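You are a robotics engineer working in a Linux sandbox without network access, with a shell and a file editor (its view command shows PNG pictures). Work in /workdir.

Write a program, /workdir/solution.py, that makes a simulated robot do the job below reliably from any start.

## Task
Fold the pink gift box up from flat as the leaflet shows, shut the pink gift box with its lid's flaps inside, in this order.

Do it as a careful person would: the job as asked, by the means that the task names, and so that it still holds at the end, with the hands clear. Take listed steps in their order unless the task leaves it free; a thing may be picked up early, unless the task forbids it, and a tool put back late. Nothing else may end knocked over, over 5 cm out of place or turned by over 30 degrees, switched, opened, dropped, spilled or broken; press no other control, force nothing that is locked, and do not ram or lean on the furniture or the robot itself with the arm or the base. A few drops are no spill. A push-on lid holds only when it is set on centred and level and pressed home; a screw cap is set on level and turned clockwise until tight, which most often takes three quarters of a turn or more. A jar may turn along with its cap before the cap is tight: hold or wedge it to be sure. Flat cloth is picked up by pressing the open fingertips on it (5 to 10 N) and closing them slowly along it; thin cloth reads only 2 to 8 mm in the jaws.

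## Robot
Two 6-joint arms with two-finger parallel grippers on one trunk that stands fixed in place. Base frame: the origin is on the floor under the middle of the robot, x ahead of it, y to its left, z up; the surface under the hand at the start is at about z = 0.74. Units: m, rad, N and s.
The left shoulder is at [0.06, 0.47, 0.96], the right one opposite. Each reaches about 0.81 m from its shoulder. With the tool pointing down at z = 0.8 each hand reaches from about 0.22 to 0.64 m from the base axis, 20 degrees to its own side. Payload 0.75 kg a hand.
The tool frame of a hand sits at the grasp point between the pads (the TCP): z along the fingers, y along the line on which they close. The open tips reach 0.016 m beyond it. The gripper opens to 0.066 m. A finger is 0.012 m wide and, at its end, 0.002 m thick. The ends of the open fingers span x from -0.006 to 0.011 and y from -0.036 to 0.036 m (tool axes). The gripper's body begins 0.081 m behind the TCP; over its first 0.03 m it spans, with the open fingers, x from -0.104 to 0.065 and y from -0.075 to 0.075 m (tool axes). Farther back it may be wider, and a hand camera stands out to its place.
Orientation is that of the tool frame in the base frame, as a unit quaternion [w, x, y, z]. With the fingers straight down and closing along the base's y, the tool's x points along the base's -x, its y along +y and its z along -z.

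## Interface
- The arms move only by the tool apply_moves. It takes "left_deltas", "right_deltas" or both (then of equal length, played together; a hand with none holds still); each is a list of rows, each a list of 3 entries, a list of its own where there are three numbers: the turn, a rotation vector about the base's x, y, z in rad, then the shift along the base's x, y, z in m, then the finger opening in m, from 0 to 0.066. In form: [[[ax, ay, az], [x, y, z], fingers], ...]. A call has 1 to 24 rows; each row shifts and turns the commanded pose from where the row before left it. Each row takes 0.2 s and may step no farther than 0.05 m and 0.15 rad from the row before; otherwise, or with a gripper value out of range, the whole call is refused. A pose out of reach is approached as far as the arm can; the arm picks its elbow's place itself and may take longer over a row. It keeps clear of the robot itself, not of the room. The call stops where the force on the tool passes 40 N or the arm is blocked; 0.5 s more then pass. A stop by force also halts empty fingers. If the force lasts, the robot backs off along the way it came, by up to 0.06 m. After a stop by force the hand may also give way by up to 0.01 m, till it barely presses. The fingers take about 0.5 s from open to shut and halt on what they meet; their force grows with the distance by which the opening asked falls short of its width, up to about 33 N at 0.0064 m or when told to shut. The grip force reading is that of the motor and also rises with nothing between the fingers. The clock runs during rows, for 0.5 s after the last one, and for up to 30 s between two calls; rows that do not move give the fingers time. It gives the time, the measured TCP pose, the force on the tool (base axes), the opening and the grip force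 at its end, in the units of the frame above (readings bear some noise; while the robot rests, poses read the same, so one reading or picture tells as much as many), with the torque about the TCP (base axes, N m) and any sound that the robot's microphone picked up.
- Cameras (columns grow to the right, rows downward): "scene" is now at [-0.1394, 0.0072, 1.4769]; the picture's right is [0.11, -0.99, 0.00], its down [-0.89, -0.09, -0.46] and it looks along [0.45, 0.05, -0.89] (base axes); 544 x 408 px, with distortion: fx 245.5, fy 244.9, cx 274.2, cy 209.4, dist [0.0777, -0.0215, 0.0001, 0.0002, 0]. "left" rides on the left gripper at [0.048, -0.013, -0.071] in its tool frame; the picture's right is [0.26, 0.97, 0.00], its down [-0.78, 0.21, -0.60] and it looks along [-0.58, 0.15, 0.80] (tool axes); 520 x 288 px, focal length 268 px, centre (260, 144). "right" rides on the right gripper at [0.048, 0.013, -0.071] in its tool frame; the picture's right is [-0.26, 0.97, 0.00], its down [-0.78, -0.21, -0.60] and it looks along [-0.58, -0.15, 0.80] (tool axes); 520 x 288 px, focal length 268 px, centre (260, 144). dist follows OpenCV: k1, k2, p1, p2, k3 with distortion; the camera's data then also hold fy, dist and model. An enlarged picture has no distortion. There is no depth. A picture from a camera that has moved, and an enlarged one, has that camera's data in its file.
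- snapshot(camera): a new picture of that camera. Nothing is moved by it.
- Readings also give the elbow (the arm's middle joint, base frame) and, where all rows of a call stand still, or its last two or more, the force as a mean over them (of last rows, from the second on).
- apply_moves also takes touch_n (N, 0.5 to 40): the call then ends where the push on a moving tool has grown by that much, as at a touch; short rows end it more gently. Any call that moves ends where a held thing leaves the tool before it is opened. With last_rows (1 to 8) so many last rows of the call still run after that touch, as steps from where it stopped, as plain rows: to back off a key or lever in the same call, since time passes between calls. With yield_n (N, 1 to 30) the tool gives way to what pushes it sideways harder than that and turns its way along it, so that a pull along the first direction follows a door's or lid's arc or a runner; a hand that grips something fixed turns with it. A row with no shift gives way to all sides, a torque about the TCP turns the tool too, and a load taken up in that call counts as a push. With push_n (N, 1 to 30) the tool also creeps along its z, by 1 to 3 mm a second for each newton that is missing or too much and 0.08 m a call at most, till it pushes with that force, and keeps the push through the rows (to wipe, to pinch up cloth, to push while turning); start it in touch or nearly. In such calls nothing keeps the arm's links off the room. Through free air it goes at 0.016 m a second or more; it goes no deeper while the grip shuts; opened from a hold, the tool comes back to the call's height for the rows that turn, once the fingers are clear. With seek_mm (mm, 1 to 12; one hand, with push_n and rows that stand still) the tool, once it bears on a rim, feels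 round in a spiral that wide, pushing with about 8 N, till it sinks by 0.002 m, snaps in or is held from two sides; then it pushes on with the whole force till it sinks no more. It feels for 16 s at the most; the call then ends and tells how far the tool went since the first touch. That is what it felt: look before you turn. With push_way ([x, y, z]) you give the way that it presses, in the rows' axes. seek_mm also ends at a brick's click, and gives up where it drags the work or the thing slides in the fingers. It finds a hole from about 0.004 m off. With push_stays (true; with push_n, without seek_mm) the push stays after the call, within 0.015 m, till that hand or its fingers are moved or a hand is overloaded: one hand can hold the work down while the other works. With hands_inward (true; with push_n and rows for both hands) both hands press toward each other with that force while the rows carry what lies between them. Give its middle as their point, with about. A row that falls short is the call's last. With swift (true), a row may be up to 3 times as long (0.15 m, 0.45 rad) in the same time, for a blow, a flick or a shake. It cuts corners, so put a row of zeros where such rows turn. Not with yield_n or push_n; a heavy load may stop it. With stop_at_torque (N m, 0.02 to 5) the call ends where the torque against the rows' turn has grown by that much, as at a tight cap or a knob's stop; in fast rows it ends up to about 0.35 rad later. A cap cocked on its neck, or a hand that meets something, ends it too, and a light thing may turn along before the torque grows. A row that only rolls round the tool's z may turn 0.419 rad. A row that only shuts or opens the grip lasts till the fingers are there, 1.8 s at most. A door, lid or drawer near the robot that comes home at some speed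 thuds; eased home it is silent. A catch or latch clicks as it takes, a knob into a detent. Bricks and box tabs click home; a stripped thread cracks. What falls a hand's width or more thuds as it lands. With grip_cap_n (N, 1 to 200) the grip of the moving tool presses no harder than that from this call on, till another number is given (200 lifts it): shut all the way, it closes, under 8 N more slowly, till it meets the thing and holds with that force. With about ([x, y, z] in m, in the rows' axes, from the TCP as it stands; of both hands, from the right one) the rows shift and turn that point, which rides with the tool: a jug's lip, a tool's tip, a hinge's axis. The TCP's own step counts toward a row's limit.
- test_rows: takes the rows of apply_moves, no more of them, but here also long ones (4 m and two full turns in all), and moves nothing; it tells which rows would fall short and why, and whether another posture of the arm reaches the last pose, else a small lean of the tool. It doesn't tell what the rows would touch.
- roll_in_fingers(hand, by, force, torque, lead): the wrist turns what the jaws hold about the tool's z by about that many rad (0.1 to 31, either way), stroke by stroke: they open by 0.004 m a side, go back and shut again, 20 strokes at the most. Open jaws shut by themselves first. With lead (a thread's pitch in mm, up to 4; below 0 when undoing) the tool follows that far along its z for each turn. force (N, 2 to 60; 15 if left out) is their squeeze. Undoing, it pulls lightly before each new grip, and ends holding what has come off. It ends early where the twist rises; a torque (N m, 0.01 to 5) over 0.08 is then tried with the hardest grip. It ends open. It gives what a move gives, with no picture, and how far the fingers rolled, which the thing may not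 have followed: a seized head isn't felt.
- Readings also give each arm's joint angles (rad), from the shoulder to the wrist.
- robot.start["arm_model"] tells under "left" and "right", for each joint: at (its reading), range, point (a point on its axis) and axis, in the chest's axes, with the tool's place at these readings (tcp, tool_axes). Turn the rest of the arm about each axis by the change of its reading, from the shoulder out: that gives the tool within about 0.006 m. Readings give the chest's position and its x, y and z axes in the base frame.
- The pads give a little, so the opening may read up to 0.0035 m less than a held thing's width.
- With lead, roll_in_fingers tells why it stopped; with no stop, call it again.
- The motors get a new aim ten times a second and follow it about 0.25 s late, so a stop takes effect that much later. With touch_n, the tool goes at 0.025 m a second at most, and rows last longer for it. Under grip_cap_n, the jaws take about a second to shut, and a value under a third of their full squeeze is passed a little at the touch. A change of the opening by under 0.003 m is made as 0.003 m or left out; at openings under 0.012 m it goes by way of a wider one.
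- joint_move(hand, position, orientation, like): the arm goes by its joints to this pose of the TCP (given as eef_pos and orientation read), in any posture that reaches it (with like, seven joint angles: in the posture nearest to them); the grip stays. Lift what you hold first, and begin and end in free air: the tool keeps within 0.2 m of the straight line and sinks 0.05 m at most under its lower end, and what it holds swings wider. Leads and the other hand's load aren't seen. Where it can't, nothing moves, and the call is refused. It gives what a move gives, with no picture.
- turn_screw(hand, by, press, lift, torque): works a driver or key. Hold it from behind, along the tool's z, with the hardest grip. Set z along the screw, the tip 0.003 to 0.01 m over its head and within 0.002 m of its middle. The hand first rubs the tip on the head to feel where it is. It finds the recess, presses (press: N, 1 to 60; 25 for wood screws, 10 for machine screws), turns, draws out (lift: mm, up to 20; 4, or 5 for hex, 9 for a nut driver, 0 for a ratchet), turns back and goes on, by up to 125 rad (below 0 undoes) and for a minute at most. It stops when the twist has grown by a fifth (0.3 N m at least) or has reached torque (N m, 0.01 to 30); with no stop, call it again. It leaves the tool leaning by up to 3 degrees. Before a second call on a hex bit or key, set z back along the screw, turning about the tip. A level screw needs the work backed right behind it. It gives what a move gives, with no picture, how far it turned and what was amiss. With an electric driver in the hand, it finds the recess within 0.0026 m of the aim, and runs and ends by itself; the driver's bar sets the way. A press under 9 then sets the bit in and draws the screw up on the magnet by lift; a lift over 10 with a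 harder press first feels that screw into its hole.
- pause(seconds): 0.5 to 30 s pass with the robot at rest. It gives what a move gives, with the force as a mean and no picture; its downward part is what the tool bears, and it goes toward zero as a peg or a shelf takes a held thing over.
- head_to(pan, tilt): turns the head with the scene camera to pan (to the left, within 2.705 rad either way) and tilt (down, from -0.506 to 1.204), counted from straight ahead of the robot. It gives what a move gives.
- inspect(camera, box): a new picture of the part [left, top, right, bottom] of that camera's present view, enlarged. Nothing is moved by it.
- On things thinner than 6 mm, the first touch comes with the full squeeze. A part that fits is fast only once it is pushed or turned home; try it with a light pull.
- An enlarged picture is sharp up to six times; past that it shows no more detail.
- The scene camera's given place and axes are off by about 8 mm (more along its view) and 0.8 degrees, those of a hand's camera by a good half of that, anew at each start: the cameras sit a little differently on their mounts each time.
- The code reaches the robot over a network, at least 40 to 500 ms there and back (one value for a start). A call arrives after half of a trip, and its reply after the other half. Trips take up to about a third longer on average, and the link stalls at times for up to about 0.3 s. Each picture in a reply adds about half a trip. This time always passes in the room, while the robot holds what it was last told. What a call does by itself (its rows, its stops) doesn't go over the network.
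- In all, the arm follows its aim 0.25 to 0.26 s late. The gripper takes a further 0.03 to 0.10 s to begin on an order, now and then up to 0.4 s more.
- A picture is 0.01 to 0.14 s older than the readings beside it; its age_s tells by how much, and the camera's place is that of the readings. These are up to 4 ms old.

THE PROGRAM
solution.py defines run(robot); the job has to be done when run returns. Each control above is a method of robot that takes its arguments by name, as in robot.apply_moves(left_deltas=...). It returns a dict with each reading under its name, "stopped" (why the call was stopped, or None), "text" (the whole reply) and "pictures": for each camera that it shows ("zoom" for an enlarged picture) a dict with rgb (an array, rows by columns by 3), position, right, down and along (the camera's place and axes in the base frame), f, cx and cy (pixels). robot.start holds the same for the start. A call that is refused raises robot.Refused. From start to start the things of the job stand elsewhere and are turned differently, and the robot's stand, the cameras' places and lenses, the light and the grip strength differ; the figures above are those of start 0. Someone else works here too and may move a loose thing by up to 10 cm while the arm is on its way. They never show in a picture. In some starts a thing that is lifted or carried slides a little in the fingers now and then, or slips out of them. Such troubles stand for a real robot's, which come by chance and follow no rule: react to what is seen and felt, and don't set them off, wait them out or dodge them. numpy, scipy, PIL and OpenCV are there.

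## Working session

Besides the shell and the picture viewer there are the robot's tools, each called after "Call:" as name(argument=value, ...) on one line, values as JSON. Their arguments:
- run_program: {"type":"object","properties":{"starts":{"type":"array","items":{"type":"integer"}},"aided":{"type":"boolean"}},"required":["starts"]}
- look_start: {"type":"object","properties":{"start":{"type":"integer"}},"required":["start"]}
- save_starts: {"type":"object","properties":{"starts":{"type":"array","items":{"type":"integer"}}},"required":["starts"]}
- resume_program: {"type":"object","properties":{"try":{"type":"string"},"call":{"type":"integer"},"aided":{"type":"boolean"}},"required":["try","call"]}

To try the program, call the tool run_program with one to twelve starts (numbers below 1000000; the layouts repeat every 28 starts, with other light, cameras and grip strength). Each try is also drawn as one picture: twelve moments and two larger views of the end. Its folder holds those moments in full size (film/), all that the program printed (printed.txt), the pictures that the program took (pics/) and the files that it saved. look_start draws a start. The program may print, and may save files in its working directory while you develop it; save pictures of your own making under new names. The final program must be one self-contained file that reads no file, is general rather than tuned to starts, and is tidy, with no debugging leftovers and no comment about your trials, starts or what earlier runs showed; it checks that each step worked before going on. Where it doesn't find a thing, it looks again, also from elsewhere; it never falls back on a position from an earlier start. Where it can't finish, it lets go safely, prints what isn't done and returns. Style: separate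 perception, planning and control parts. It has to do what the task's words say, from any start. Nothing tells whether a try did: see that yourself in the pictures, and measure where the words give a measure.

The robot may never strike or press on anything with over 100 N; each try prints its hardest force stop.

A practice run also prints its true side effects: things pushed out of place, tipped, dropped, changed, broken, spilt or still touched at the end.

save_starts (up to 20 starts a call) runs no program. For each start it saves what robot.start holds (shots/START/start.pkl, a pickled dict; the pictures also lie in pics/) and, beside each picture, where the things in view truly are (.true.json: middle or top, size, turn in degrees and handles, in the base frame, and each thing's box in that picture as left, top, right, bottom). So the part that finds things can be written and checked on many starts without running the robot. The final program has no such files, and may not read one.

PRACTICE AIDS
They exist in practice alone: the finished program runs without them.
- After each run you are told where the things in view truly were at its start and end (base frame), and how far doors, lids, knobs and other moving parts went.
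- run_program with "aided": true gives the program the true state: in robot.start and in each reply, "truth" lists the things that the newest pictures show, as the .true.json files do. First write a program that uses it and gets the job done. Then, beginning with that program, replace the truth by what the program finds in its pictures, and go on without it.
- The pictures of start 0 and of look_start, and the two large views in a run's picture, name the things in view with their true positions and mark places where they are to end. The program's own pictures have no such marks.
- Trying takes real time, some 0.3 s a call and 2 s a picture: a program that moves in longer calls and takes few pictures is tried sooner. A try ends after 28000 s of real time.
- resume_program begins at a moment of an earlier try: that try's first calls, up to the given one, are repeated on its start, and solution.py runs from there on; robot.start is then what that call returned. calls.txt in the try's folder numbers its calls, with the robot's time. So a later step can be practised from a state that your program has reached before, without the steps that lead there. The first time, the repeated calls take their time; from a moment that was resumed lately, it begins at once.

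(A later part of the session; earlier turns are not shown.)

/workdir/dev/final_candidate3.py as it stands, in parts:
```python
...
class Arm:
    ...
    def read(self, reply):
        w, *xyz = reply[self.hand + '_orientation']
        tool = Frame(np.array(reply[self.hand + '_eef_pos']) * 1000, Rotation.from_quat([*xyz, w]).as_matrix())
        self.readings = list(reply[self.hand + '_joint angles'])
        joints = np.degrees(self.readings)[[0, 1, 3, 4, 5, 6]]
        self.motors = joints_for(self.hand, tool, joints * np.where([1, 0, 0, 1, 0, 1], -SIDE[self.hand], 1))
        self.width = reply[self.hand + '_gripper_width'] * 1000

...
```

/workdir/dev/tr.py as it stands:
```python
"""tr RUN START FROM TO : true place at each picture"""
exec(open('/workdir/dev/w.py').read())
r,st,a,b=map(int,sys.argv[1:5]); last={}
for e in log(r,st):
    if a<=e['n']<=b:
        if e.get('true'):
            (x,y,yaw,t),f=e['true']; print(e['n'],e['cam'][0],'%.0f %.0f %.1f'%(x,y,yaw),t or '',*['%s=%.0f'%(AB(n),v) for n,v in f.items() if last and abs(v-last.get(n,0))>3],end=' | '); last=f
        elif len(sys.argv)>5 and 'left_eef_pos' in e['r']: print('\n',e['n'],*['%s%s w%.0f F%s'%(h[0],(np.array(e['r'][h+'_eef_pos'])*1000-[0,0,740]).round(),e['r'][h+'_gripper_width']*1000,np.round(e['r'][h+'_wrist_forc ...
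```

```bash
cd /workdir && for d in runs/117_start*; do echo "## $d"; sed -n '/== rolling/,$p' $d/out.txt | cut -c1-150; grep -c MISHAP $d/out.txt; done
```

```text
## runs/117_start114
262 == rolling the front wall in t=451
301 !! heard: click, click
312  seen 421 45 -2.8   NS=89 IW=98(saw 90) WT=81(saw 90) NFE=90 FW=89 FFE=90 FS=91
312 end t=543
0
## runs/117_start116
274 == rolling the front wall in t=485
313 !! heard: click, click
327  seen 425 -37 2.5   NFE=90 IW=99(saw 90) WT=80(saw 90) FW=89 NS=89 FFE=90 FS=91
327 end t=585
0
## runs/117_start124
263 == rolling the front wall in t=470
299 !! heard: click, click
312  seen 427 -34 4.1   NFE=90 IW=99(saw 90) WT=80(saw 90) FW=89 NS=89 FBE=74 FFE=90 FS=91
312 end t=562
0
## runs/117_start126
262 == rolling the front wall in t=482
307 !! heard: click, click
319  seen 424 -35 3.8   IW=99(saw 90) NFE=90 WT=80(saw 90) FW=89 NS=89 FFE=90 FS=92
319 end t=592
0
## runs/117_start129
264 == rolling the front wall in t=474
306 !! heard: click, click
317  seen 428 40 -2.2   IW=99(saw 90) WT=80(saw 90) FW=89 NFE=90 FFE=90 NS=89 FS=91 FBE=70
317 == turning in the far back ear t=579
350  seen 390 -44 1.6   IW=88 WT=91 FBE=84
350 end t=663
0
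## runs/117_start130
264 == rolling the front wall in t=458
306 !! heard: click, click
317  seen 419 -45 -1.9   IW=97(saw 90) NFE=90 WT=82(saw 90) FW=89 NS=89 FFE=90 FS=91
317 end t=558
0
## runs/117_start131
264 == rolling the front wall in t=472
321 !! heard: click, click
333  seen 417 -35 -0.3   IW=98(saw 90) WT=81(saw 90) FW=89 NFE=90 FFE=90 NS=89 FS=91
333 end t=594
0
## runs/117_start132
264 == rolling the front wall in t=517
302 !! heard: click, click
313  seen 409 34 -5.3   IW=99(saw 90) WT=80(saw 90) NFE=90 FW=89 FBE=77 FFE=90 NS=89 FS=89
313 end t=618
0
```

```bash
cd /workdir && python3 dev/tr.py 117 131 288 326 lr | cut -c1-150; python3 dev/tr.py 117 126 296 310 lr | cut -c1-150
```

```text
 288 l[319.  -3.  33.] w2 F[ 1. -1.  1.] r[ 431. -112.   53.] w55 F[-6. -7.  8.] 
 289 l[320.  -2.  33.] w2 F[ 1. -2. -5.] r[ 432. -112.   52.] w55 F[0. 2. 8.] 
 290 l[321.  -2.  33.] w36 F[-2.  3.  0.] r[ 432. -113.   52.] w55 F[0. 1. 7.] 
 291 l[325.  15.  84.] w36 F[ 1. -1. -5.] r[ 432. -113.   52.] w55 F[0. 2. 7.] 
 292 l[320.  13.  94.] w36 F[ 1. -1. -6.] r[ 432. -114.   52.] w55 F[0. 2. 8.] 
 293 l[508.  -0. 100.] w50 F[-15.  12.   0.] r[ 432. -114.   51.] w55 F[-1.  2.  7.] 294 s 417 -38 0.0  | 
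 295 l[507.  -1.  62.] w50 F[-2.  2.  4.] r[ 432. -114.   51.] w55 F[0. 2. 7.] 
 296 l[510.   1.  31.] w50 F[-13.  10.   4.] r[ 432. -114.   51.] w55 F[0. 2. 7.] 
 297 l[506.  -1.  31.] w2 F[ 18. -14.  -0.] r[ 432. -115.   50.] w55 F[1. 1. 6.] 
 298 l[502.   0.  32.] w2 F[12. -8.  0.] r[ 431. -115.   49.] w55 F[-0.  1.  6.] 299 s 416 -38 0.9  WT=76 FFE=90 FS=92 | 
 300 l[501.   0.  32.] w2 F[-3.  1.  8.] r[ 435. -105.   37.] w48 F[-6. -7.  8.] 
 301 l[502.   1.  32.] w2 F[-6.  5.  1.] r[ 434. -102.   32.] w36 F[3. 3. 2.] 
 302 l[501.  -1.  31.] w2 F[ 9. -8.  1.] r[ 433. -105.   30.] w36 F[8. 8. 0.] 
 303 l[504.   1.  32.] w2 F[ 7. -4.  1.] r[ 437. -105.   33.] w20 F[ -8. -10.   4.] 
 304 l[501.  -1.  32.] w2 F[ 6. -5.  1.] r[ 434. -107.   33.] w19 F[10. 10. -6.] 
 305 l[501.  -2.  32.] w2 F[ 5. -5.  2.] r[ 432. -112.   33.] w18 F[ 9.  9. -8.] 
 306 l[504.   1.  32.] w2 F[ 6. -3.  0.] r[ 440. -105.   40.] w18 F[ -8. -10.   5.] 
 307 l[503.   0.  32.] w2 F[ 4. -2.  1.] r[ 435. -113.   38.] w12 F[ 6.  6. -3.] 
 308 l[505.   2.  32.] w2 F[ 4. -1.  0.] r[ 440. -107.   40.] w9 F[ -8. -10.   4.] 
 309 l[504.   2.  32.] w2 F[ 3. -1.  0.] r[ 438. -109.   38.] w8 F[10.  9. -5.] 
 310 l[504.   2.  31.] w2 F[ 3. -2. -0.] r[ 438. -109.   38.] w9 F[2. 1. 9.] 
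 311 l[502.   1.  31.] w36 F[-5.  4.  1.] r[ 438. -108.   38.] w9 F[ 2.  1. 10.] 
 312 l[506.  -6. 102.] w36 F[ 0. -0. -6.] r[ 438. -108.   38.] w9 F[2. 0. 9.] 
 313 l[504.  -4. 101.] w36 F[-3.  2.  2.] r[ 438. -108.   38.] w9 F[1. 1. 8.] 
 314 l[381. 182. 168.] w66 F[ 7. -8. -2.] r[ 438. -109.   38.] w9 F[1. 1. 8.] 315 s 417 -35 0.0  IW=105 | 
 316 l[294.   2. 108.] w0 F[-0. -3.  3.] r[ 438. -109.   37.] w9 F[ 0. -0.  8.] 
 317 l[ 301. -108.   93.] w0 F[-2. 13.  2.] r[ 438. -109.   37.] w9 F[0. 1. 8.] 
 318 l[ 339. -104.   80.] w0 F[-3. 12.  3.] r[ 438. -109.   37.] w9 F[-0. -0.  9.] 
 319 l[ 329. -111.   80.] w0 F[-3. 15.  3.] r[ 438. -109.   37.] w9 F[ 1. -0.  8.] 
 320 l[ 334. -108.   65.] w0 F[-2.  6.  5.] r[ 438. -109.   37.] w9 F[1. 0. 9.] 
 321 l[ 333. -107.   61.] w0 F[ 2. -9. 14.] r[ 438. -109.   36.] w9 F[1. 1. 7.] 
 322 l[ 333. -107.   61.] w0 F[  2. -13.  -9.] r[ 438. -109.   36.] w9 F[ 0. -0.  9.] 
 323 l[ 333. -107.   86.] w0 F[  4. -13.  -4.] r[ 437. -108.   36.] w9 F[1. 1. 7.] 
 324 l[ 334. -107.   83.] w0 F[-3. 13.  4.] r[ 437. -108.   36.] w9 F[ 2. -0.  8.] 
 325 l[ 298. -107.   96.] w0 F[  4. -15.  -5.] r[ 437. -108.   36.] w9 F[1. 1. 8.] 
 326 l[303.  -1. 118.] w0 F[  3. -11.  -4.] r[ 437. -108.   36.] w9 F[-0. -0.  8.] 

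 296 l[504.  -1.  32.] w36 F[ 2. -2.  2.] r[ 443. -100.   35.] w8 F[-1. -1.  7.] 
 297 l[510.  -5. 100.] w36 F[ 2. -1. -5.] r[ 443. -100.   35.] w8 F[-2. -1.  7.] 
 298 l[508.  -3.  98.] w36 F[-2.  2.  1.] r[ 443. -100.   35.] w8 F[-2. -1.  7.] 
 299 l[384. 179. 165.] w66 F[ 8. -6. -3.] r[ 443. -100.   35.] w8 F[-0. -0.  7.] 300 s 426 -35 3.1  | 
 301 l[301.  -7. 112.] w0 F[-1.  0.  3.] r[ 443. -100.   35.] w8 F[-0. -0.  7.] 
 302 l[ 307. -116.   95.] w0 F[-2. 13.  2.] r[ 443. -100.   35.] w8 F[ 0. -1.  7.] 
 303 l[ 347. -113.   80.] w0 F[-4. 12.  3.] r[ 443. -100.   35.] w8 F[-1. -1.  8.] 
 304 l[ 336. -118.   66.] w0 F[-3. 12.  5.] r[ 443. -100.   35.] w8 F[-0. -0.  6.] 
 305 l[ 336. -119.   65.] w0 F[ 1. -5. 17.] r[ 444. -100.   34.] w8 F[ 0. -0.  6.] 
 306 l[ 336. -119.   65.] w0 F[ 2. -7. 22.] r[ 443. -100.   34.] w8 F[1. 1. 4.] 
 307 l[ 335. -118.   64.] w0 F[ 1. -1. 30.] r[ 443. -101.   34.] w8 F[0. 0. 4.] 
 308 l[ 336. -118.   64.] w0 F[ 0.  5. -6.] r[ 443. -100.   34.] w8 F[-1.  0.  7.] 
 309 l[ 332. -116.   69.] w0 F[  4. -14.  -4.] r[ 442. -100.   34.] w8 F[-0.  0.  6.] 
 310 l[ 332. -121.   86.] w0 F[-3. 14.  2.] r[ 442. -100.   33.] w8 F[ 0. -0.  5.] 
```

```bash
cd /workdir && ls src dev | head -80 && cat dev/mk && wc -l src/*.py
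```

```text
dev:
a_geometry_old.py
akin.py
b
b_vision_old.py
bak
build.py
cal.pkl
dry.py
e1.py
e10.py
e11.py
e12.py
e13.py
e14.py
e15.py
e16.py
e17.py
e18.py
e19.py
e2.py
e20.py
e21.py
e22.py
e23.py
e24.py
e25.py
e26.py
e27.py
e28.py
e29.py
e3.py
e30.py
e4.py
e5.py
e6.py
e7.py
e8.py
e9.py
ed.py
ends.py
film.py
final_candidate1.py
final_candidate2.py
final_candidate3.py
geo0.py
kin.py
lib0.py
lib1.py
lib2.py
lift.py
mc.py
mid.py
mk
mock.py
o
p1.py
p2.py
p3.py
p_head.py
plot.py
prim.py
prim_ok.py
q1.py
q2.py
q3.py
rect.py
replay.py
roll.py
sheet.py
sheet2.py
shove.py
stick_head.py
t1.py
t2.py
t3.py
t4.py
t5.py
t6.py
t7.py
#!/usr/bin/env python3
"""mk [final] [until=..] [watch=a,b] [from=RUN:START:CALL,...]"""
import sys,glob,pickle,shutil,time
a=dict(x.split('=') if '=' in x else (x,1) for x in sys.argv[1:]); s=''.join(open(f).read() for f in sorted(glob.glob('/workdir/src/*.py')))
shutil.copytree('/workdir/src',time.strftime('/workdir/dev/bak/%d_%H%M%S'))
if 'final' not in a:
    S=[]
    for spec in filter(None,a.get('from','').split(',')):
        r,i,n=map(int,spec.split(':')); L=pickle.load(open(f'/workdir/runs/{r:03d}_start{i}/log.pkl','rb')); e=[e for e in L if e['n']==n][0]
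        prev=[x['r'] for x in L if x['n']<=n and 'left_eef_pos' in x['r']][-1]
        S.append((n,e['check'],prev,list(map(float,e['pic']['position']))))
    s+=f"\nSTATES={S!r}\nUNTIL={a.get('until')!r}\nWATCH={[w for w in a.get('watch','').split(',') if w]!r}\n"+open('/workdir/dev/wrap.py').read()+(open('/workdir/dev/'+a['x']).read() if 'x' in a else '')
compile(s,'solution.py','exec'); open('/workdir/solution.py','w').write(s)
  207 src/a_geometry.py
  388 src/b_vision.py
  268 src/c_planning.py
  202 src/d_control.py
  758 src/e_job.py
 1823 total
```

```bash
cd /workdir && grep -n "twist_loose" -n src/*.py && sed -n "$(grep -n 'def twist_loose' src/e_job.py | cut -d: -f1),+30p" src/e_job.py && sed -n "$(grep -n 'def press_tabs' src/e_job.py | cut -d: -f1),+50p" src/e_job.py
```

```text
src/e_job.py:198:    def twist_loose(self, hand, twists):
src/e_job.py:558:            self.twist_loose(LID, [lean(-25, 45, 105), lean(-25, 45, 55), lean(-25, 58, 65), aside.axes])
    def twist_loose(self, hand, twists):
        """Lift fingertips that may have dug into the card, and turn them through these axes till they are free."""
        self.push(hand, ZERO)
        self.go(hand, self.pose(hand), dwell=2)
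        above = self.pose(hand).raised(22)
        for _ in range(3):
            self.go(hand, above, *[above._replace(axes=axes) for axes in twists], step=6, swing=5, dwell=1)
            if self.pose(hand).tip[2] > above.tip[2] - 6:
                break

    def stand_back(self, focus, *hands, within=25):
        goals = {hand: self.lookout(hand, focus) for hand in hands}
        goals = {hand: pose for hand, pose in goals.items() if length(pose.tip - self.aim(hand).tip) > within}
        if goals:
            self.travel(goals)

    def dip_beside(self, hand, pose):
        """Lower a finger past a panel's edge. If the table is in its way, that begins nearer than it seemed to."""
        self.come(hand, pose.raised(24), above=0)
        try:
            self.go(hand, pose, step=4)
            if self.pose(hand).lowest > pose.lowest + 12:
                raise Mishap('the finger did not get past the edge of the card')
        except Mishap:
            if pose.lowest < 0:
                self.edge -= 8
            raise

    def shut_on_card(self, hand, *poses):
        self.go(hand, *poses, dwell=3)
        if not EMPTY < self.arms[hand].width < 12:
    def press_tabs(self):
        """Come round the hand that holds the front wall, and press on its top till both tabs have clicked home."""
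        aside = Pose(np.array([-105, 40, 100]), lean(-25, 45, 90), 0.0)
        beside = aside._replace(tip=np.array([-105, 6 - HALF_Y, 82]))
        self.stand_back(0, LID)
        self.track()
        self.travel({LID: aside})
        self.travel({LID: beside})
        for inward in (6, 2.5, 9.5):
            self.sink(LID, aside._replace(tip=np.array([-70, inward - HALF_Y, WALL + 7])), 15)
            for force in (13, 20, 26):
                if not self.locked:
                    self.push(LID, -UP * force)
                    self.go(LID, dwell=3)
            self.twist_loose(LID, [lean(-25, 45, 105), lean(-25, 45, 55), lean(-25, 58, 65), aside.axes])
            self.go(LID, beside, step=8, free=True)
            if self.locked:
                break
        self.travel({LID: aside})

    def flatten_wing(self, flank):
        """Clamp a wing down on the lid, so that it stays past upright and will clear the side wall."""
        self.bring(WINGS.inside, slack=3)
        hand, angles = flank, np.linspace(75, 175, 12)
        crease = self.choose(hand, wing_crease(flank, WINGS.middle, hand).slants(),
                             lambda option: [option.clamp(72).raised(50), *map(option.clamp, angles)])
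        ready = finger_at(crease.at((-42, MID)), crease.clamp(72).axes, OPEN, -crease.out)
        self.expect({crease.name: self.folds[crease.name]})
        self.come(hand, ready, above=25)
        self.arms[hand].firm = True
        self.push(hand, -UP * 18)
        self.go(hand, ready, dwell=1)
        self.go(hand, *map(crease.clamp, angles), lag=1, swing=4, dwell=8)
        self.push(hand, -UP * 6)
        self.go(hand, *[crease.clamp(angle).raised(1) for angle in np.linspace(angles[-1], 88, 8)], lag=2, swing=8)
        self.arms[hand].firm = False
        self.push(hand, ZERO)
        self.go(hand, ready.shifted(crease.out * 3).raised(8), step=10, lag=2)
        self.go(hand, ready.raised(55), free=True)
        self.expect({crease.name: 96})

    def fold_flap(self):
        """The flap keeps much of its spring: that is what holds the lid shut."""
        self.bring(FLAP_STATION)
        crease = self.best_slant(LID, FLAP_CREASE, range(-20, 1, 5))
        self.take(LID, crease, (20, 165))
        self.stand_back(150, FRONT)
        self.bend(LID, crease, 120)

    def raise_back(self):
        """Tip the tray over onto its back wall, while the lid lies on the table, and set it down again."""
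```

```bash
cd /workdir && dev/mk final && cp solution.py dev/final_candidate4.py && diff dev/final_candidate3.py dev/final_candidate4.py; python3 -c "
import ast,sys
ast.parse(open('/workdir/solution.py').read()); print('ok')"; grep -n "truth\|open(" solution.py | head; awk 'length>120' solution.py | wc -l
```

```text
1262a1263,1272
>     def twist_loose(self, hand, twists):
>         """Lift fingertips that may have dug into the card, and turn them through these axes till they are free."""
>         self.push(hand, ZERO)
>         self.go(hand, self.pose(hand), dwell=2)
>         above = self.pose(hand).raised(22)
>         for _ in range(3):
>             self.go(hand, above, *[above._replace(axes=axes) for axes in twists], step=6, swing=5, dwell=1)
>             if self.pose(hand).tip[2] > above.tip[2] - 6:
>                 break
> 
1608,1609c1618
<             self.push(FRONT, -UP * 7)
<             self.sink(LID, aside._replace(tip=np.array([-77, inward - HALF_Y, WALL + 7])), 15)
---
>             self.sink(LID, aside._replace(tip=np.array([-70, inward - HALF_Y, WALL + 7])), 15)
1614,1617c1623,1624
<             for hand in self.arms:
<                 self.push(hand, ZERO)
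<             self.go(LID, self.pose(LID), dwell=2)
<             self.go(LID, self.pose(LID).shifted(-aside.axes[:, 2] * 30), beside, step=8, free=True)
---
>             self.twist_loose(LID, [lean(-25, 45, 105), lean(-25, 45, 55), lean(-25, 58, 65), aside.axes])
>             self.go(LID, beside, step=8, free=True)
ok
0
```

Call:
run_program(starts=[136,137,138,139,140,141,142,143,144,145,146,147])

```text
start 136: the program ran to its end; ended at 1065 s after 574 calls; force stops 0; side effects: none; picture: runs/118_start136/film.png
truly, at the start (base frame, m): pink gift box middle [0.464, 0.009, 0.741], turned -6.0 degrees; pink gift box left front ear middle [0.341, -0.079, 0.741], turned to 0.0 degrees (shut 90.0, open 0.0); pink gift box left back ear middle [0.362, 0.118, 0.741], turned to 0.0 degrees (shut 90.0, open 0.0); pink gift box inner wall middle [0.449, -0.138, 0.741], turned to 0.0 degrees (shut 90.0, open 0.0); pink gift box wall top middle [0.451, -0.113, 0.741], turned to -0.0 degrees (shut 90.0, open 0.0); pink gift box front wall middle [0.454, -0.088, 0.741], turned to -0.0 degrees (shut 90.0, open 0.0); pink gift box left side middle [0.351, 0.021, 0.741], turned to 0.0 degrees (shut 90.0, open 0.0); pink gift box left lid wing middle [0.382, 0.213, 0.741], turned to 0.0 degrees (shut 90.0, open 0.0); pink gift box back wall middle [0.474, 0.107, 0.741], turned to -0.0 degrees (shut 90.0, open 0.0); pink gift box lid middle [0.484, 0.2, 0.741], turned to 0.0 degrees (shut 90.0, open 0.0); pink gift box right front ear middle [0.566, -0.102, 0.741], turned to -0.0 degrees (shut 90.0, open 0.0); pink gift box lid flap middle [0.493, 0.288, 0.741], turned to 0.0 degrees (shut 90.0, open 0.0); pink gift box right back ear middle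 [0.586, 0.095, 0.741], turned to 0.0 degrees (shut 90.0, open 0.0); pink gift box right side middle [0.577, -0.003, 0.741], turned to 0.0 degrees (shut 90.0, open 0.0); pink gift box right lid wing middle [0.587, 0.191, 0.741], turned to 0.0 degrees (shut 90.0, open 0.0)
truly, at the end (base frame, m): pink gift box middle [0.42, -0.025, 0.741], turned -1.0 degrees; pink gift box wall top middle [0.419, -0.099, 0.784], turned to 91.6 degrees (shut 90.0, open 0.0); pink gift box front wall middle [0.419, -0.102, 0.763], turned to 89.3 degrees (shut 90.0, open 0.0); pink gift box inner wall middle [0.419, -0.095, 0.763], turned to 87.4 degrees (shut 90.0, open 0.0); pink gift box lid flap middle [0.419, -0.091, 0.765], turned to 85.8 degrees (shut 90.0, open 0.0); pink gift box back wall middle [0.421, 0.052, 0.763], turned to 87.2 degrees (shut 90.0, open 0.0); pink gift box left back ear middle [0.353, 0.049, 0.763], turned to 89.3 degrees (shut 90.0, open 0.0); pink gift box lid middle [0.42, -0.018, 0.783], turned to 93.7 degrees (shut 90.0, open 0.0); pink gift box left lid wing middle [0.335, -0.02, 0.767], turned to 97.8 degrees (shut 90.0, open 0.0); pink gift box left side middle [0.328, -0.025, 0.763], turned to 89.3 degrees (shut 90.0, open 0.0); pink gift box right lid wing middle [0.505, -0.022, 0.767], turned to 98.4 degrees (shut 90.0, open 0.0); pink gift box right side middle [0.512, -0.026, 0.763], turned to 89.3 degrees (shut 90.0, open 0.0); blue vent cap middle [0.495, 0.56, 0.748], turned -90.0 degrees; leaflet middle [0.744, 0.017, 0.873], turned -91.0 degrees; refill bottle middle [0.585, 0.56, 0.767], turned -90.0 degrees
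truly, parts that move: pink gift box left front ear turns from 90 (shut) to 0 (open) degrees: 0 at the start, -0.1 to 151.6 on the way, 89.5 at the end; pink gift box left back ear turns from 90 (shut) to 0 (open) degrees: 0 at the start, 0 to 151.9 on the way, 89.3 at the end; pink gift box inner wall turns from 90 (shut) to 0 (open) degrees: 0 at the start, 0 to 111.1 on the way, 87.4 at the end; pink gift box wall top turns from 90 (shut) to 0 (open) degrees: -0 at the start, -0.3 to 94.8 on the way, 91.6 at the end; pink gift box front wall turns from 90 (shut) to 0 (open) degrees: -0 at the start, -1.6 to 91 on the way, 89.3 at the end; pink gift box left side turns from 90 (shut) to 0 (open) degrees: 0 at the start, 0 to 133.7 on the way, 89.3 at the end; pink gift box left lid wing turns from 90 (shut) to 0 (open) degrees: 0 at the start, -1.5 to 172 on the way, 97.8 at the end; pink gift box back wall turns from 90 (shut) to 0 (open) degrees: -0 at the start, -1.8 to 90.7 on the way, 87.2 at the end
Done: the box is folded up and its lid is shut.

start 137: the program ran to its end; ended at 1165 s after 607 calls; force stops 0; side effects: none; picture: runs/118_start137/film.png
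truly, at the start (base frame, m): pink gift box middle [0.466, -0.114, 0.741], turned 22.0 degrees; pink gift box lid middle [0.395, 0.064, 0.741], turned to 0.0 degrees (shut 90.0, open 0.0); pink gift box lid flap middle [0.362, 0.146, 0.741], turned to 0.0 degrees (shut 90.0, open 0.0); pink gift box left lid wing middle [0.298, 0.028, 0.741], turned to 0.0 degrees (shut 90.0, open 0.0); pink gift box left front ear middle [0.399, -0.249, 0.741], turned to -0.0 degrees (shut 90.0, open 0.0); pink gift box back wall middle [0.43, -0.023, 0.741], turned to -0.0 degrees (shut 90.0, open 0.0); pink gift box left back ear middle [0.325, -0.065, 0.741], turned to 0.0 degrees (shut 90.0, open 0.0); pink gift box right lid wing middle [0.49, 0.105, 0.741], turned to 0.0 degrees (shut 90.0, open 0.0); pink gift box left side middle [0.361, -0.156, 0.741], turned to 0.0 degrees (shut 90.0, open 0.0); pink gift box wall top middle [0.512, -0.228, 0.741], turned to 0.0 degrees (shut 90.0, open 0.0); pink gift box front wall middle [0.503, -0.205, 0.741], turned to -0.0 degrees (shut 90.0, open 0.0); pink gift box inner wall middle [0.521, -0.251, 0.741], turned to 0.0 degrees (shut 90.0, open 0.0); pink gift box right back ear middle [0.535, 0.019, 0.741], turned to 0.0 degrees (shut 90.0, open 0.0); pink gift box right side middle [0.571, -0.072, 0.741], turned to 0.0 degrees (shut 90.0, open 0.0); pink gift box right front ear middle [0.609, -0.165, 0.741], turned to 0.0 degrees (shut 90.0, open 0.0); leaflet middle [0.741, -0.03, 0.873], turned -90.0 degrees
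truly, at the end (base frame, m): pink gift box middle [0.413, -0.03, 0.741], turned 0.0 degrees; pink gift box wall top middle [0.413, -0.103, 0.784], turned to 93.8 degrees (shut 90.0, open 0.0); pink gift box front wall middle [0.413, -0.106, 0.763], turned to 89.3 degrees (shut 90.0, open 0.0); pink gift box inner wall middle [0.413, -0.099, 0.763], turned to 85.2 degrees (shut 90.0, open 0.0); pink gift box lid flap middle [0.413, -0.095, 0.765], turned to 85.8 degrees (shut 90.0, open 0.0); pink gift box back wall middle [0.413, 0.048, 0.763], turned to 87.2 degrees (shut 90.0, open 0.0); pink gift box left back ear middle [0.345, 0.044, 0.763], turned to 89.3 degrees (shut 90.0, open 0.0); pink gift box lid middle [0.413, -0.022, 0.783], turned to 93.7 degrees (shut 90.0, open 0.0); pink gift box left lid wing middle [0.328, -0.025, 0.767], turned to 98.2 degrees (shut 90.0, open 0.0); pink gift box left side middle [0.321, -0.03, 0.763], turned to 89.6 degrees (shut 90.0, open 0.0); pink gift box right lid wing middle [0.497, -0.025, 0.767], turned to 99.1 degrees (shut 90.0, open 0.0); pink gift box right side middle [0.505, -0.029, 0.763], turned to 89.6 degrees (shut 90.0, open 0.0); blue vent cap middle [0.495, 0.51, 0.748], turned -90.0 degrees; refill bottle middle [0.585, 0.51, 0.767], turned -90.0 degrees; leaflet middle [0.741, -0.03, 0.873], turned -90.0 degrees
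truly, parts that move: pink gift box lid turns from 90 (shut) to 0 (open) degrees: 0 at the start, -1.6 to 93.7 on the way, 93.7 at the end; pink gift box lid flap turns from 90 (shut) to 0 (open) degrees: 0 at the start, 0 to 118.5 on the way, 85.8 at the end; pink gift box left lid wing turns from 90 (shut) to 0 (open) degrees: 0 at the start, -1.5 to 172 on the way, 98.2 at the end; pink gift box left front ear turns from 90 (shut) to 0 (open) degrees: -0 at the start, -0.2 to 151.6 on the way, 89.5 at the end; pink gift box back wall turns from 90 (shut) to 0 (open) degrees: -0 at the start, -2 to 90.7 on the way, 87.2 at the end; pink gift box left back ear turns from 90 (shut) to 0 (open) degrees: 0 at the start, 0 to 150.5 on the way, 89.3 at the end; pink gift box right lid wing turns from 90 (shut) to 0 (open) degrees: 0 at the start, -0.1 to 172 on the way, 99.1 at the end; pink gift box left side turns from 90 (shut) to 0 (open) degrees: 0 at the start, 0 to 134 on the way, 89.6 at the end
Done: the box is folded up and its lid is shut.

start 138: the program ran to its end; ended at 1038 s after 568 calls; force stops 0; side effects: none; picture: runs/118_start138/film.png
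truly, at the start (base frame, m): pink gift box middle [0.477, -0.097, 0.741], turned -5.0 degrees; pink gift box left lid wing middle [0.391, 0.105, 0.741], turned to 0.0 degrees (shut 90.0, open 0.0); pink gift box left back ear middle [0.373, 0.01, 0.741], turned to 0.0 degrees (shut 90.0, open 0.0); pink gift box lid middle [0.494, 0.094, 0.741], turned to 0.0 degrees (shut 90.0, open 0.0); pink gift box inner wall middle [0.465, -0.244, 0.741], turned to 0.0 degrees (shut 90.0, open 0.0); pink gift box back wall middle [0.486, 0.001, 0.741], turned to -0.0 degrees (shut 90.0, open 0.0); pink gift box lid flap middle [0.502, 0.182, 0.741], turned to 0.0 degrees (shut 90.0, open 0.0); pink gift box wall top middle [0.467, -0.22, 0.741], turned to -0.0 degrees (shut 90.0, open 0.0); pink gift box left side middle [0.365, -0.087, 0.741], turned to 0.0 degrees (shut 90.0, open 0.0); pink gift box front wall middle [0.469, -0.195, 0.741], turned to -0.0 degrees (shut 90.0, open 0.0); pink gift box left front ear middle [0.356, -0.187, 0.741], turned to -0.0 degrees (shut 90.0, open 0.0); pink gift box right front ear middle [0.581, -0.207, 0.741], turned to -0.0 degrees (shut 90.0, open 0.0); pink gift box right lid wing middle [0.597, 0.087, 0.741], turned to 0.0 degrees (shut 90.0, open 0.0); pink gift box right back ear middle [0.598, -0.01, 0.741], turned to 0.0 degrees (shut 90.0, open 0.0); pink gift box right side middle [0.59, -0.107, 0.741], turned to 0.0 degrees (shut 90.0, open 0.0)
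truly, at the end (base frame, m): pink gift box middle [0.415, -0.022, 0.741], turned -1.0 degrees; pink gift box wall top middle [0.414, -0.095, 0.784], turned to 92.2 degrees (shut 90.0, open 0.0); pink gift box front wall middle [0.414, -0.098, 0.763], turned to 89.3 degrees (shut 90.0, open 0.0); pink gift box inner wall middle [0.414, -0.091, 0.763], turned to 86.8 degrees (shut 90.0, open 0.0); pink gift box lid flap middle [0.414, -0.087, 0.763], turned to 85.3 degrees (shut 90.0, open 0.0); pink gift box back wall middle [0.416, 0.056, 0.763], turned to 87.2 degrees (shut 90.0, open 0.0); pink gift box left back ear middle [0.349, 0.053, 0.763], turned to 89.3 degrees (shut 90.0, open 0.0); pink gift box lid middle [0.415, -0.015, 0.783], turned to 94.3 degrees (shut 90.0, open 0.0); pink gift box left side middle [0.324, -0.02, 0.763], turned to 89.4 degrees (shut 90.0, open 0.0); pink gift box left lid wing middle [0.331, -0.016, 0.766], turned to 98.1 degrees (shut 90.0, open 0.0); pink gift box right lid wing middle [0.5, -0.018, 0.766], turned to 98.2 degrees (shut 90.0, open 0.0); pink gift box right side middle [0.507, -0.023, 0.763], turned to 89.4 degrees (shut 90.0, open 0.0); blue vent cap middle [0.495, 0.46, 0.748], turned -90.0 degrees; refill bottle middle [0.585, 0.46, 0.767], turned -90.0 degrees; leaflet middle [0.741, -0.08, 0.873], turned -90.0 degrees; parts block middle [0.53, 0.56, 0.763], turned -90.0 degrees
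truly, parts that move: pink gift box left lid wing turns from 90 (shut) to 0 (open) degrees: 0 at the start, -1.5 to 172 on the way, 98.1 at the end; pink gift box left back ear turns from 90 (shut) to 0 (open) degrees: 0 at the start, 0 to 151.8 on the way, 89.3 at the end; pink gift box lid turns from 90 (shut) to 0 (open) degrees: 0 at the start, -1.6 to 94.3 on the way, 94.3 at the end; pink gift box inner wall turns from 90 (shut) to 0 (open) degrees: 0 at the start, 0 to 112.3 on the way, 86.8 at the end; pink gift box back wall turns from 90 (shut) to 0 (open) degrees: -0 at the start, -2.1 to 90.7 on the way, 87.2 at the end; pink gift box lid flap turns from 90 (shut) to 0 (open) degrees: 0 at the start, 0 to 118.1 on the way, 85.3 at the end; pink gift box wall top turns from 90 (shut) to 0 (open) degrees: -0 at the start, -0.2 to 98.1 on the way, 92.2 at the end; pink gift box left side turns from 90 (shut) to 0 (open) degrees: 0 at the start, 0 to 133.7 on the way, 89.4 at the end
Done: the box is folded up and its lid is shut.

start 139: the program ran to its end; ended at 1104 s after 605 calls; force stops 0; side effects: none; picture: runs/118_start139/film.png
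truly, at the start (base frame, m): pink gift box middle [0.482, -0.023, 0.741], turned 19.0 degrees; pink gift box lid middle [0.42, 0.158, 0.741], turned to 0.0 degrees (shut 90.0, open 0.0); pink gift box left lid wing middle [0.322, 0.127, 0.741], turned to 0.0 degrees (shut 90.0, open 0.0); pink gift box lid flap middle [0.392, 0.242, 0.741], turned to 0.0 degrees (shut 90.0, open 0.0); pink gift box back wall middle [0.45, 0.07, 0.741], turned to 0.0 degrees (shut 90.0, open 0.0); pink gift box left back ear middle [0.344, 0.033, 0.741], turned to 0.0 degrees (shut 90.0, open 0.0); pink gift box right lid wing middle [0.517, 0.194, 0.741], turned to 0.0 degrees (shut 90.0, open 0.0); pink gift box right back ear middle [0.557, 0.106, 0.741], turned to 0.0 degrees (shut 90.0, open 0.0); pink gift box left side middle [0.375, -0.059, 0.741], turned to 0.0 degrees (shut 90.0, open 0.0); pink gift box left front ear middle [0.407, -0.154, 0.741], turned to -0.0 degrees (shut 90.0, open 0.0); pink gift box right side middle [0.589, 0.014, 0.741], turned to 0.0 degrees (shut 90.0, open 0.0); pink gift box front wall middle [0.514, -0.116, 0.741], turned to -0.0 degrees (shut 90.0, open 0.0); pink gift box wall top middle [0.522, -0.14, 0.741], turned to 0.0 degrees (shut 90.0, open 0.0); pink gift box inner wall middle [0.529, -0.163, 0.741], turned to 0.0 degrees (shut 90.0, open 0.0); pink gift box right front ear middle [0.621, -0.082, 0.741], turned to 0.0 degrees (shut 90.0, open 0.0); leaflet middle [0.744, -0.008, 0.873], turned -89.0 degrees
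truly, at the end (base frame, m): pink gift box middle [0.419, -0.026, 0.741], turned 0.0 degrees; pink gift box wall top middle [0.418, -0.1, 0.784], turned to 94.0 degrees (shut 90.0, open 0.0); pink gift box front wall middle [0.418, -0.103, 0.763], turned to 89.3 degrees (shut 90.0, open 0.0); pink gift box inner wall middle [0.418, -0.096, 0.763], turned to 85.0 degrees (shut 90.0, open 0.0); pink gift box lid flap middle [0.418, -0.092, 0.767], turned to 86.3 degrees (shut 90.0, open 0.0); pink gift box back wall middle [0.419, 0.051, 0.763], turned to 87.1 degrees (shut 90.0, open 0.0); pink gift box left back ear middle [0.352, 0.048, 0.763], turned to 89.3 degrees (shut 90.0, open 0.0); pink gift box lid middle [0.419, -0.019, 0.784], turned to 93.1 degrees (shut 90.0, open 0.0); pink gift box left lid wing middle [0.334, -0.021, 0.768], turned to 98.0 degrees (shut 90.0, open 0.0); pink gift box left side middle [0.327, -0.026, 0.763], turned to 89.6 degrees (shut 90.0, open 0.0); pink gift box right lid wing middle [0.503, -0.023, 0.768], turned to 98.4 degrees (shut 90.0, open 0.0); pink gift box right side middle [0.51, -0.027, 0.763], turned to 89.6 degrees (shut 90.0, open 0.0); blue vent cap middle [0.495, 0.56, 0.748], turned -90.0 degrees; leaflet middle [0.744, -0.008, 0.873], turned -89.0 degrees; refill bottle middle [0.585, 0.56, 0.767], turned -90.0 degrees
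truly, parts that move: pink gift box lid turns from 90 (shut) to 0 (open) degrees: 0 at the start, -1.6 to 93.1 on the way, 93.1 at the end; pink gift box left lid wing turns from 90 (shut) to 0 (open) degrees: 0 at the start, -1.4 to 172 on the way, 98 at the end; pink gift box lid flap turns from 90 (shut) to 0 (open) degrees: 0 at the start, 0 to 118.2 on the way, 86.3 at the end; pink gift box back wall turns from 90 (shut) to 0 (open) degrees: 0 at the start, -4.5 to 90.6 on the way, 87.1 at the end; pink gift box left back ear turns from 90 (shut) to 0 (open) degrees: 0 at the start, 0 to 152.1 on the way, 89.3 at the end; pink gift box right lid wing turns from 90 (shut) to 0 (open) degrees: 0 at the start, 0 to 172 on the way, 98.4 at the end; pink gift box right back ear turns from 90 (shut) to 0 (open) degrees: 0 at the start, -1.2 to 150.2 on the way, 89.3 at the end; pink gift box left side turns from 90 (shut) to 0 (open) degrees: 0 at the start, 0 to 134.1 on the way, 89.6 at the end
Done: the box is folded up and its lid is shut.

start 140: the program ran to its end; ended at 1080 s after 593 calls; force stops 0; side effects: none; picture: runs/118_start140/film.png
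truly, at the start (base frame, m): pink gift box middle [0.471, 0.002, 0.741], turned -1.0 degrees; pink gift box left front ear middle [0.356, -0.096, 0.741], turned to -0.0 degrees (shut 90.0, open 0.0); pink gift box inner wall middle [0.468, -0.146, 0.741], turned to 0.0 degrees (shut 90.0, open 0.0); pink gift box wall top middle [0.468, -0.122, 0.741], turned to -0.0 degrees (shut 90.0, open 0.0); pink gift box front wall middle [0.469, -0.097, 0.741], turned to -0.0 degrees (shut 90.0, open 0.0); pink gift box left side middle [0.358, 0.004, 0.741], turned to 0.0 degrees (shut 90.0, open 0.0); pink gift box left lid wing middle [0.372, 0.198, 0.741], turned to 0.0 degrees (shut 90.0, open 0.0); pink gift box left back ear middle [0.36, 0.102, 0.741], turned to 0.0 degrees (shut 90.0, open 0.0); pink gift box lid middle [0.475, 0.193, 0.741], turned to 0.0 degrees (shut 90.0, open 0.0); pink gift box back wall middle [0.473, 0.1, 0.741], turned to -0.0 degrees (shut 90.0, open 0.0); pink gift box lid flap middle [0.477, 0.281, 0.741], turned to 0.0 degrees (shut 90.0, open 0.0); pink gift box right front ear middle [0.582, -0.101, 0.741], turned to -0.0 degrees (shut 90.0, open 0.0); pink gift box right side middle [0.584, -0.001, 0.741], turned to 0.0 degrees (shut 90.0, open 0.0); pink gift box right lid wing middle [0.579, 0.193, 0.741], turned to 0.0 degrees (shut 90.0, open 0.0); pink gift box right back ear middle [0.586, 0.097, 0.741], turned to 0.0 degrees (shut 90.0, open 0.0)
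truly, at the end (base frame, m): pink gift box middle [0.415, -0.022, 0.741], turned -1.0 degrees; pink gift box wall top middle [0.414, -0.096, 0.785], turned to 90.2 degrees (shut 90.0, open 0.0); pink gift box front wall middle [0.414, -0.099, 0.763], turned to 89.3 degrees (shut 90.0, open 0.0); pink gift box inner wall middle [0.414, -0.092, 0.763], turned to 88.9 degrees (shut 90.0, open 0.0); pink gift box lid flap middle [0.414, -0.087, 0.764], turned to 85.5 degrees (shut 90.0, open 0.0); pink gift box back wall middle [0.416, 0.056, 0.763], turned to 87.2 degrees (shut 90.0, open 0.0); pink gift box left back ear middle [0.349, 0.052, 0.763], turned to 89.4 degrees (shut 90.0, open 0.0); pink gift box lid middle [0.415, -0.015, 0.783], turned to 94.0 degrees (shut 90.0, open 0.0); pink gift box left lid wing middle [0.33, -0.016, 0.767], turned to 98.1 degrees (shut 90.0, open 0.0); pink gift box left side middle [0.323, -0.021, 0.763], turned to 89.3 degrees (shut 90.0, open 0.0); pink gift box right lid wing middle [0.499, -0.019, 0.767], turned to 99.0 degrees (shut 90.0, open 0.0); pink gift box right side middle [0.507, -0.024, 0.763], turned to 89.3 degrees (shut 90.0, open 0.0); leaflet middle [0.743, -0.09, 0.873], turned -89.0 degrees; blue vent cap middle [0.495, 0.56, 0.748], turned -90.0 degrees; refill bottle middle [0.585, 0.56, 0.767], turned -90.0 degrees
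truly, parts that move: pink gift box left front ear turns from 90 (shut) to 0 (open) degrees: -0 at the start, -0.2 to 154.1 on the way, 89.5 at the end; pink gift box inner wall turns from 90 (shut) to 0 (open) degrees: 0 at the start, 0 to 115.3 on the way, 88.9 at the end; pink gift box wall top turns from 90 (shut) to 0 (open) degrees: -0 at the start, -0.3 to 98 on the way, 90.2 at the end; pink gift box front wall turns from 90 (shut) to 0 (open) degrees: -0 at the start, -1.7 to 91.2 on the way, 89.3 at the end; pink gift box left side turns from 90 (shut) to 0 (open) degrees: 0 at the start, 0 to 134.3 on the way, 89.3 at the end; pink gift box left lid wing turns from 90 (shut) to 0 (open) degrees: 0 at the start, -1.4 to 172 on the way, 98.1 at the end; pink gift box left back ear turns from 90 (shut) to 0 (open) degrees: 0 at the start, -0.1 to 150.9 on the way, 89.4 at the end; pink gift box lid turns from 90 (shut) to 0 (open) degrees: 0 at the start, -1.6 to 94 on the way, 94 at the end
Done: the box is folded up and its lid is shut.

start 141: the program ran to its end; ended at 1271 s after 581 calls; force stops 0; side effects: none; picture: runs/118_start141/film.png
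truly, at the start (base frame, m): pink gift box middle [0.488, -0.023, 0.741], turned 11.0 degrees; pink gift box left lid wing middle [0.35, 0.148, 0.741], turned to 0.0 degrees (shut 90.0, open 0.0); pink gift box left front ear middle [0.396, -0.143, 0.741], turned to -0.0 degrees (shut 90.0, open 0.0); pink gift box lid middle [0.452, 0.165, 0.741], turned to 0.0 degrees (shut 90.0, open 0.0); pink gift box lid flap middle [0.435, 0.252, 0.741], turned to 0.0 degrees (shut 90.0, open 0.0); pink gift box left side middle [0.377, -0.044, 0.741], turned to 0.0 degrees (shut 90.0, open 0.0); pink gift box left back ear middle [0.359, 0.052, 0.741], turned to 0.0 degrees (shut 90.0, open 0.0); pink gift box back wall middle [0.47, 0.074, 0.741], turned to -0.0 degrees (shut 90.0, open 0.0); pink gift box right lid wing middle [0.553, 0.188, 0.741], turned to 0.0 degrees (shut 90.0, open 0.0); pink gift box front wall middle [0.507, -0.119, 0.741], turned to -0.0 degrees (shut 90.0, open 0.0); pink gift box wall top middle [0.512, -0.143, 0.741], turned to -0.0 degrees (shut 90.0, open 0.0); pink gift box inner wall middle [0.516, -0.167, 0.741], turned to 0.0 degrees (shut 90.0, open 0.0); pink gift box right back ear middle [0.58, 0.095, 0.741], turned to 0.0 degrees (shut 90.0, open 0.0); pink gift box right side middle [0.599, -0.001, 0.741], turned to 0.0 degrees (shut 90.0, open 0.0); pink gift box right front ear middle [0.618, -0.099, 0.741], turned to -0.0 degrees (shut 90.0, open 0.0); leaflet middle [0.741, 0.013, 0.873], turned -90.0 degrees
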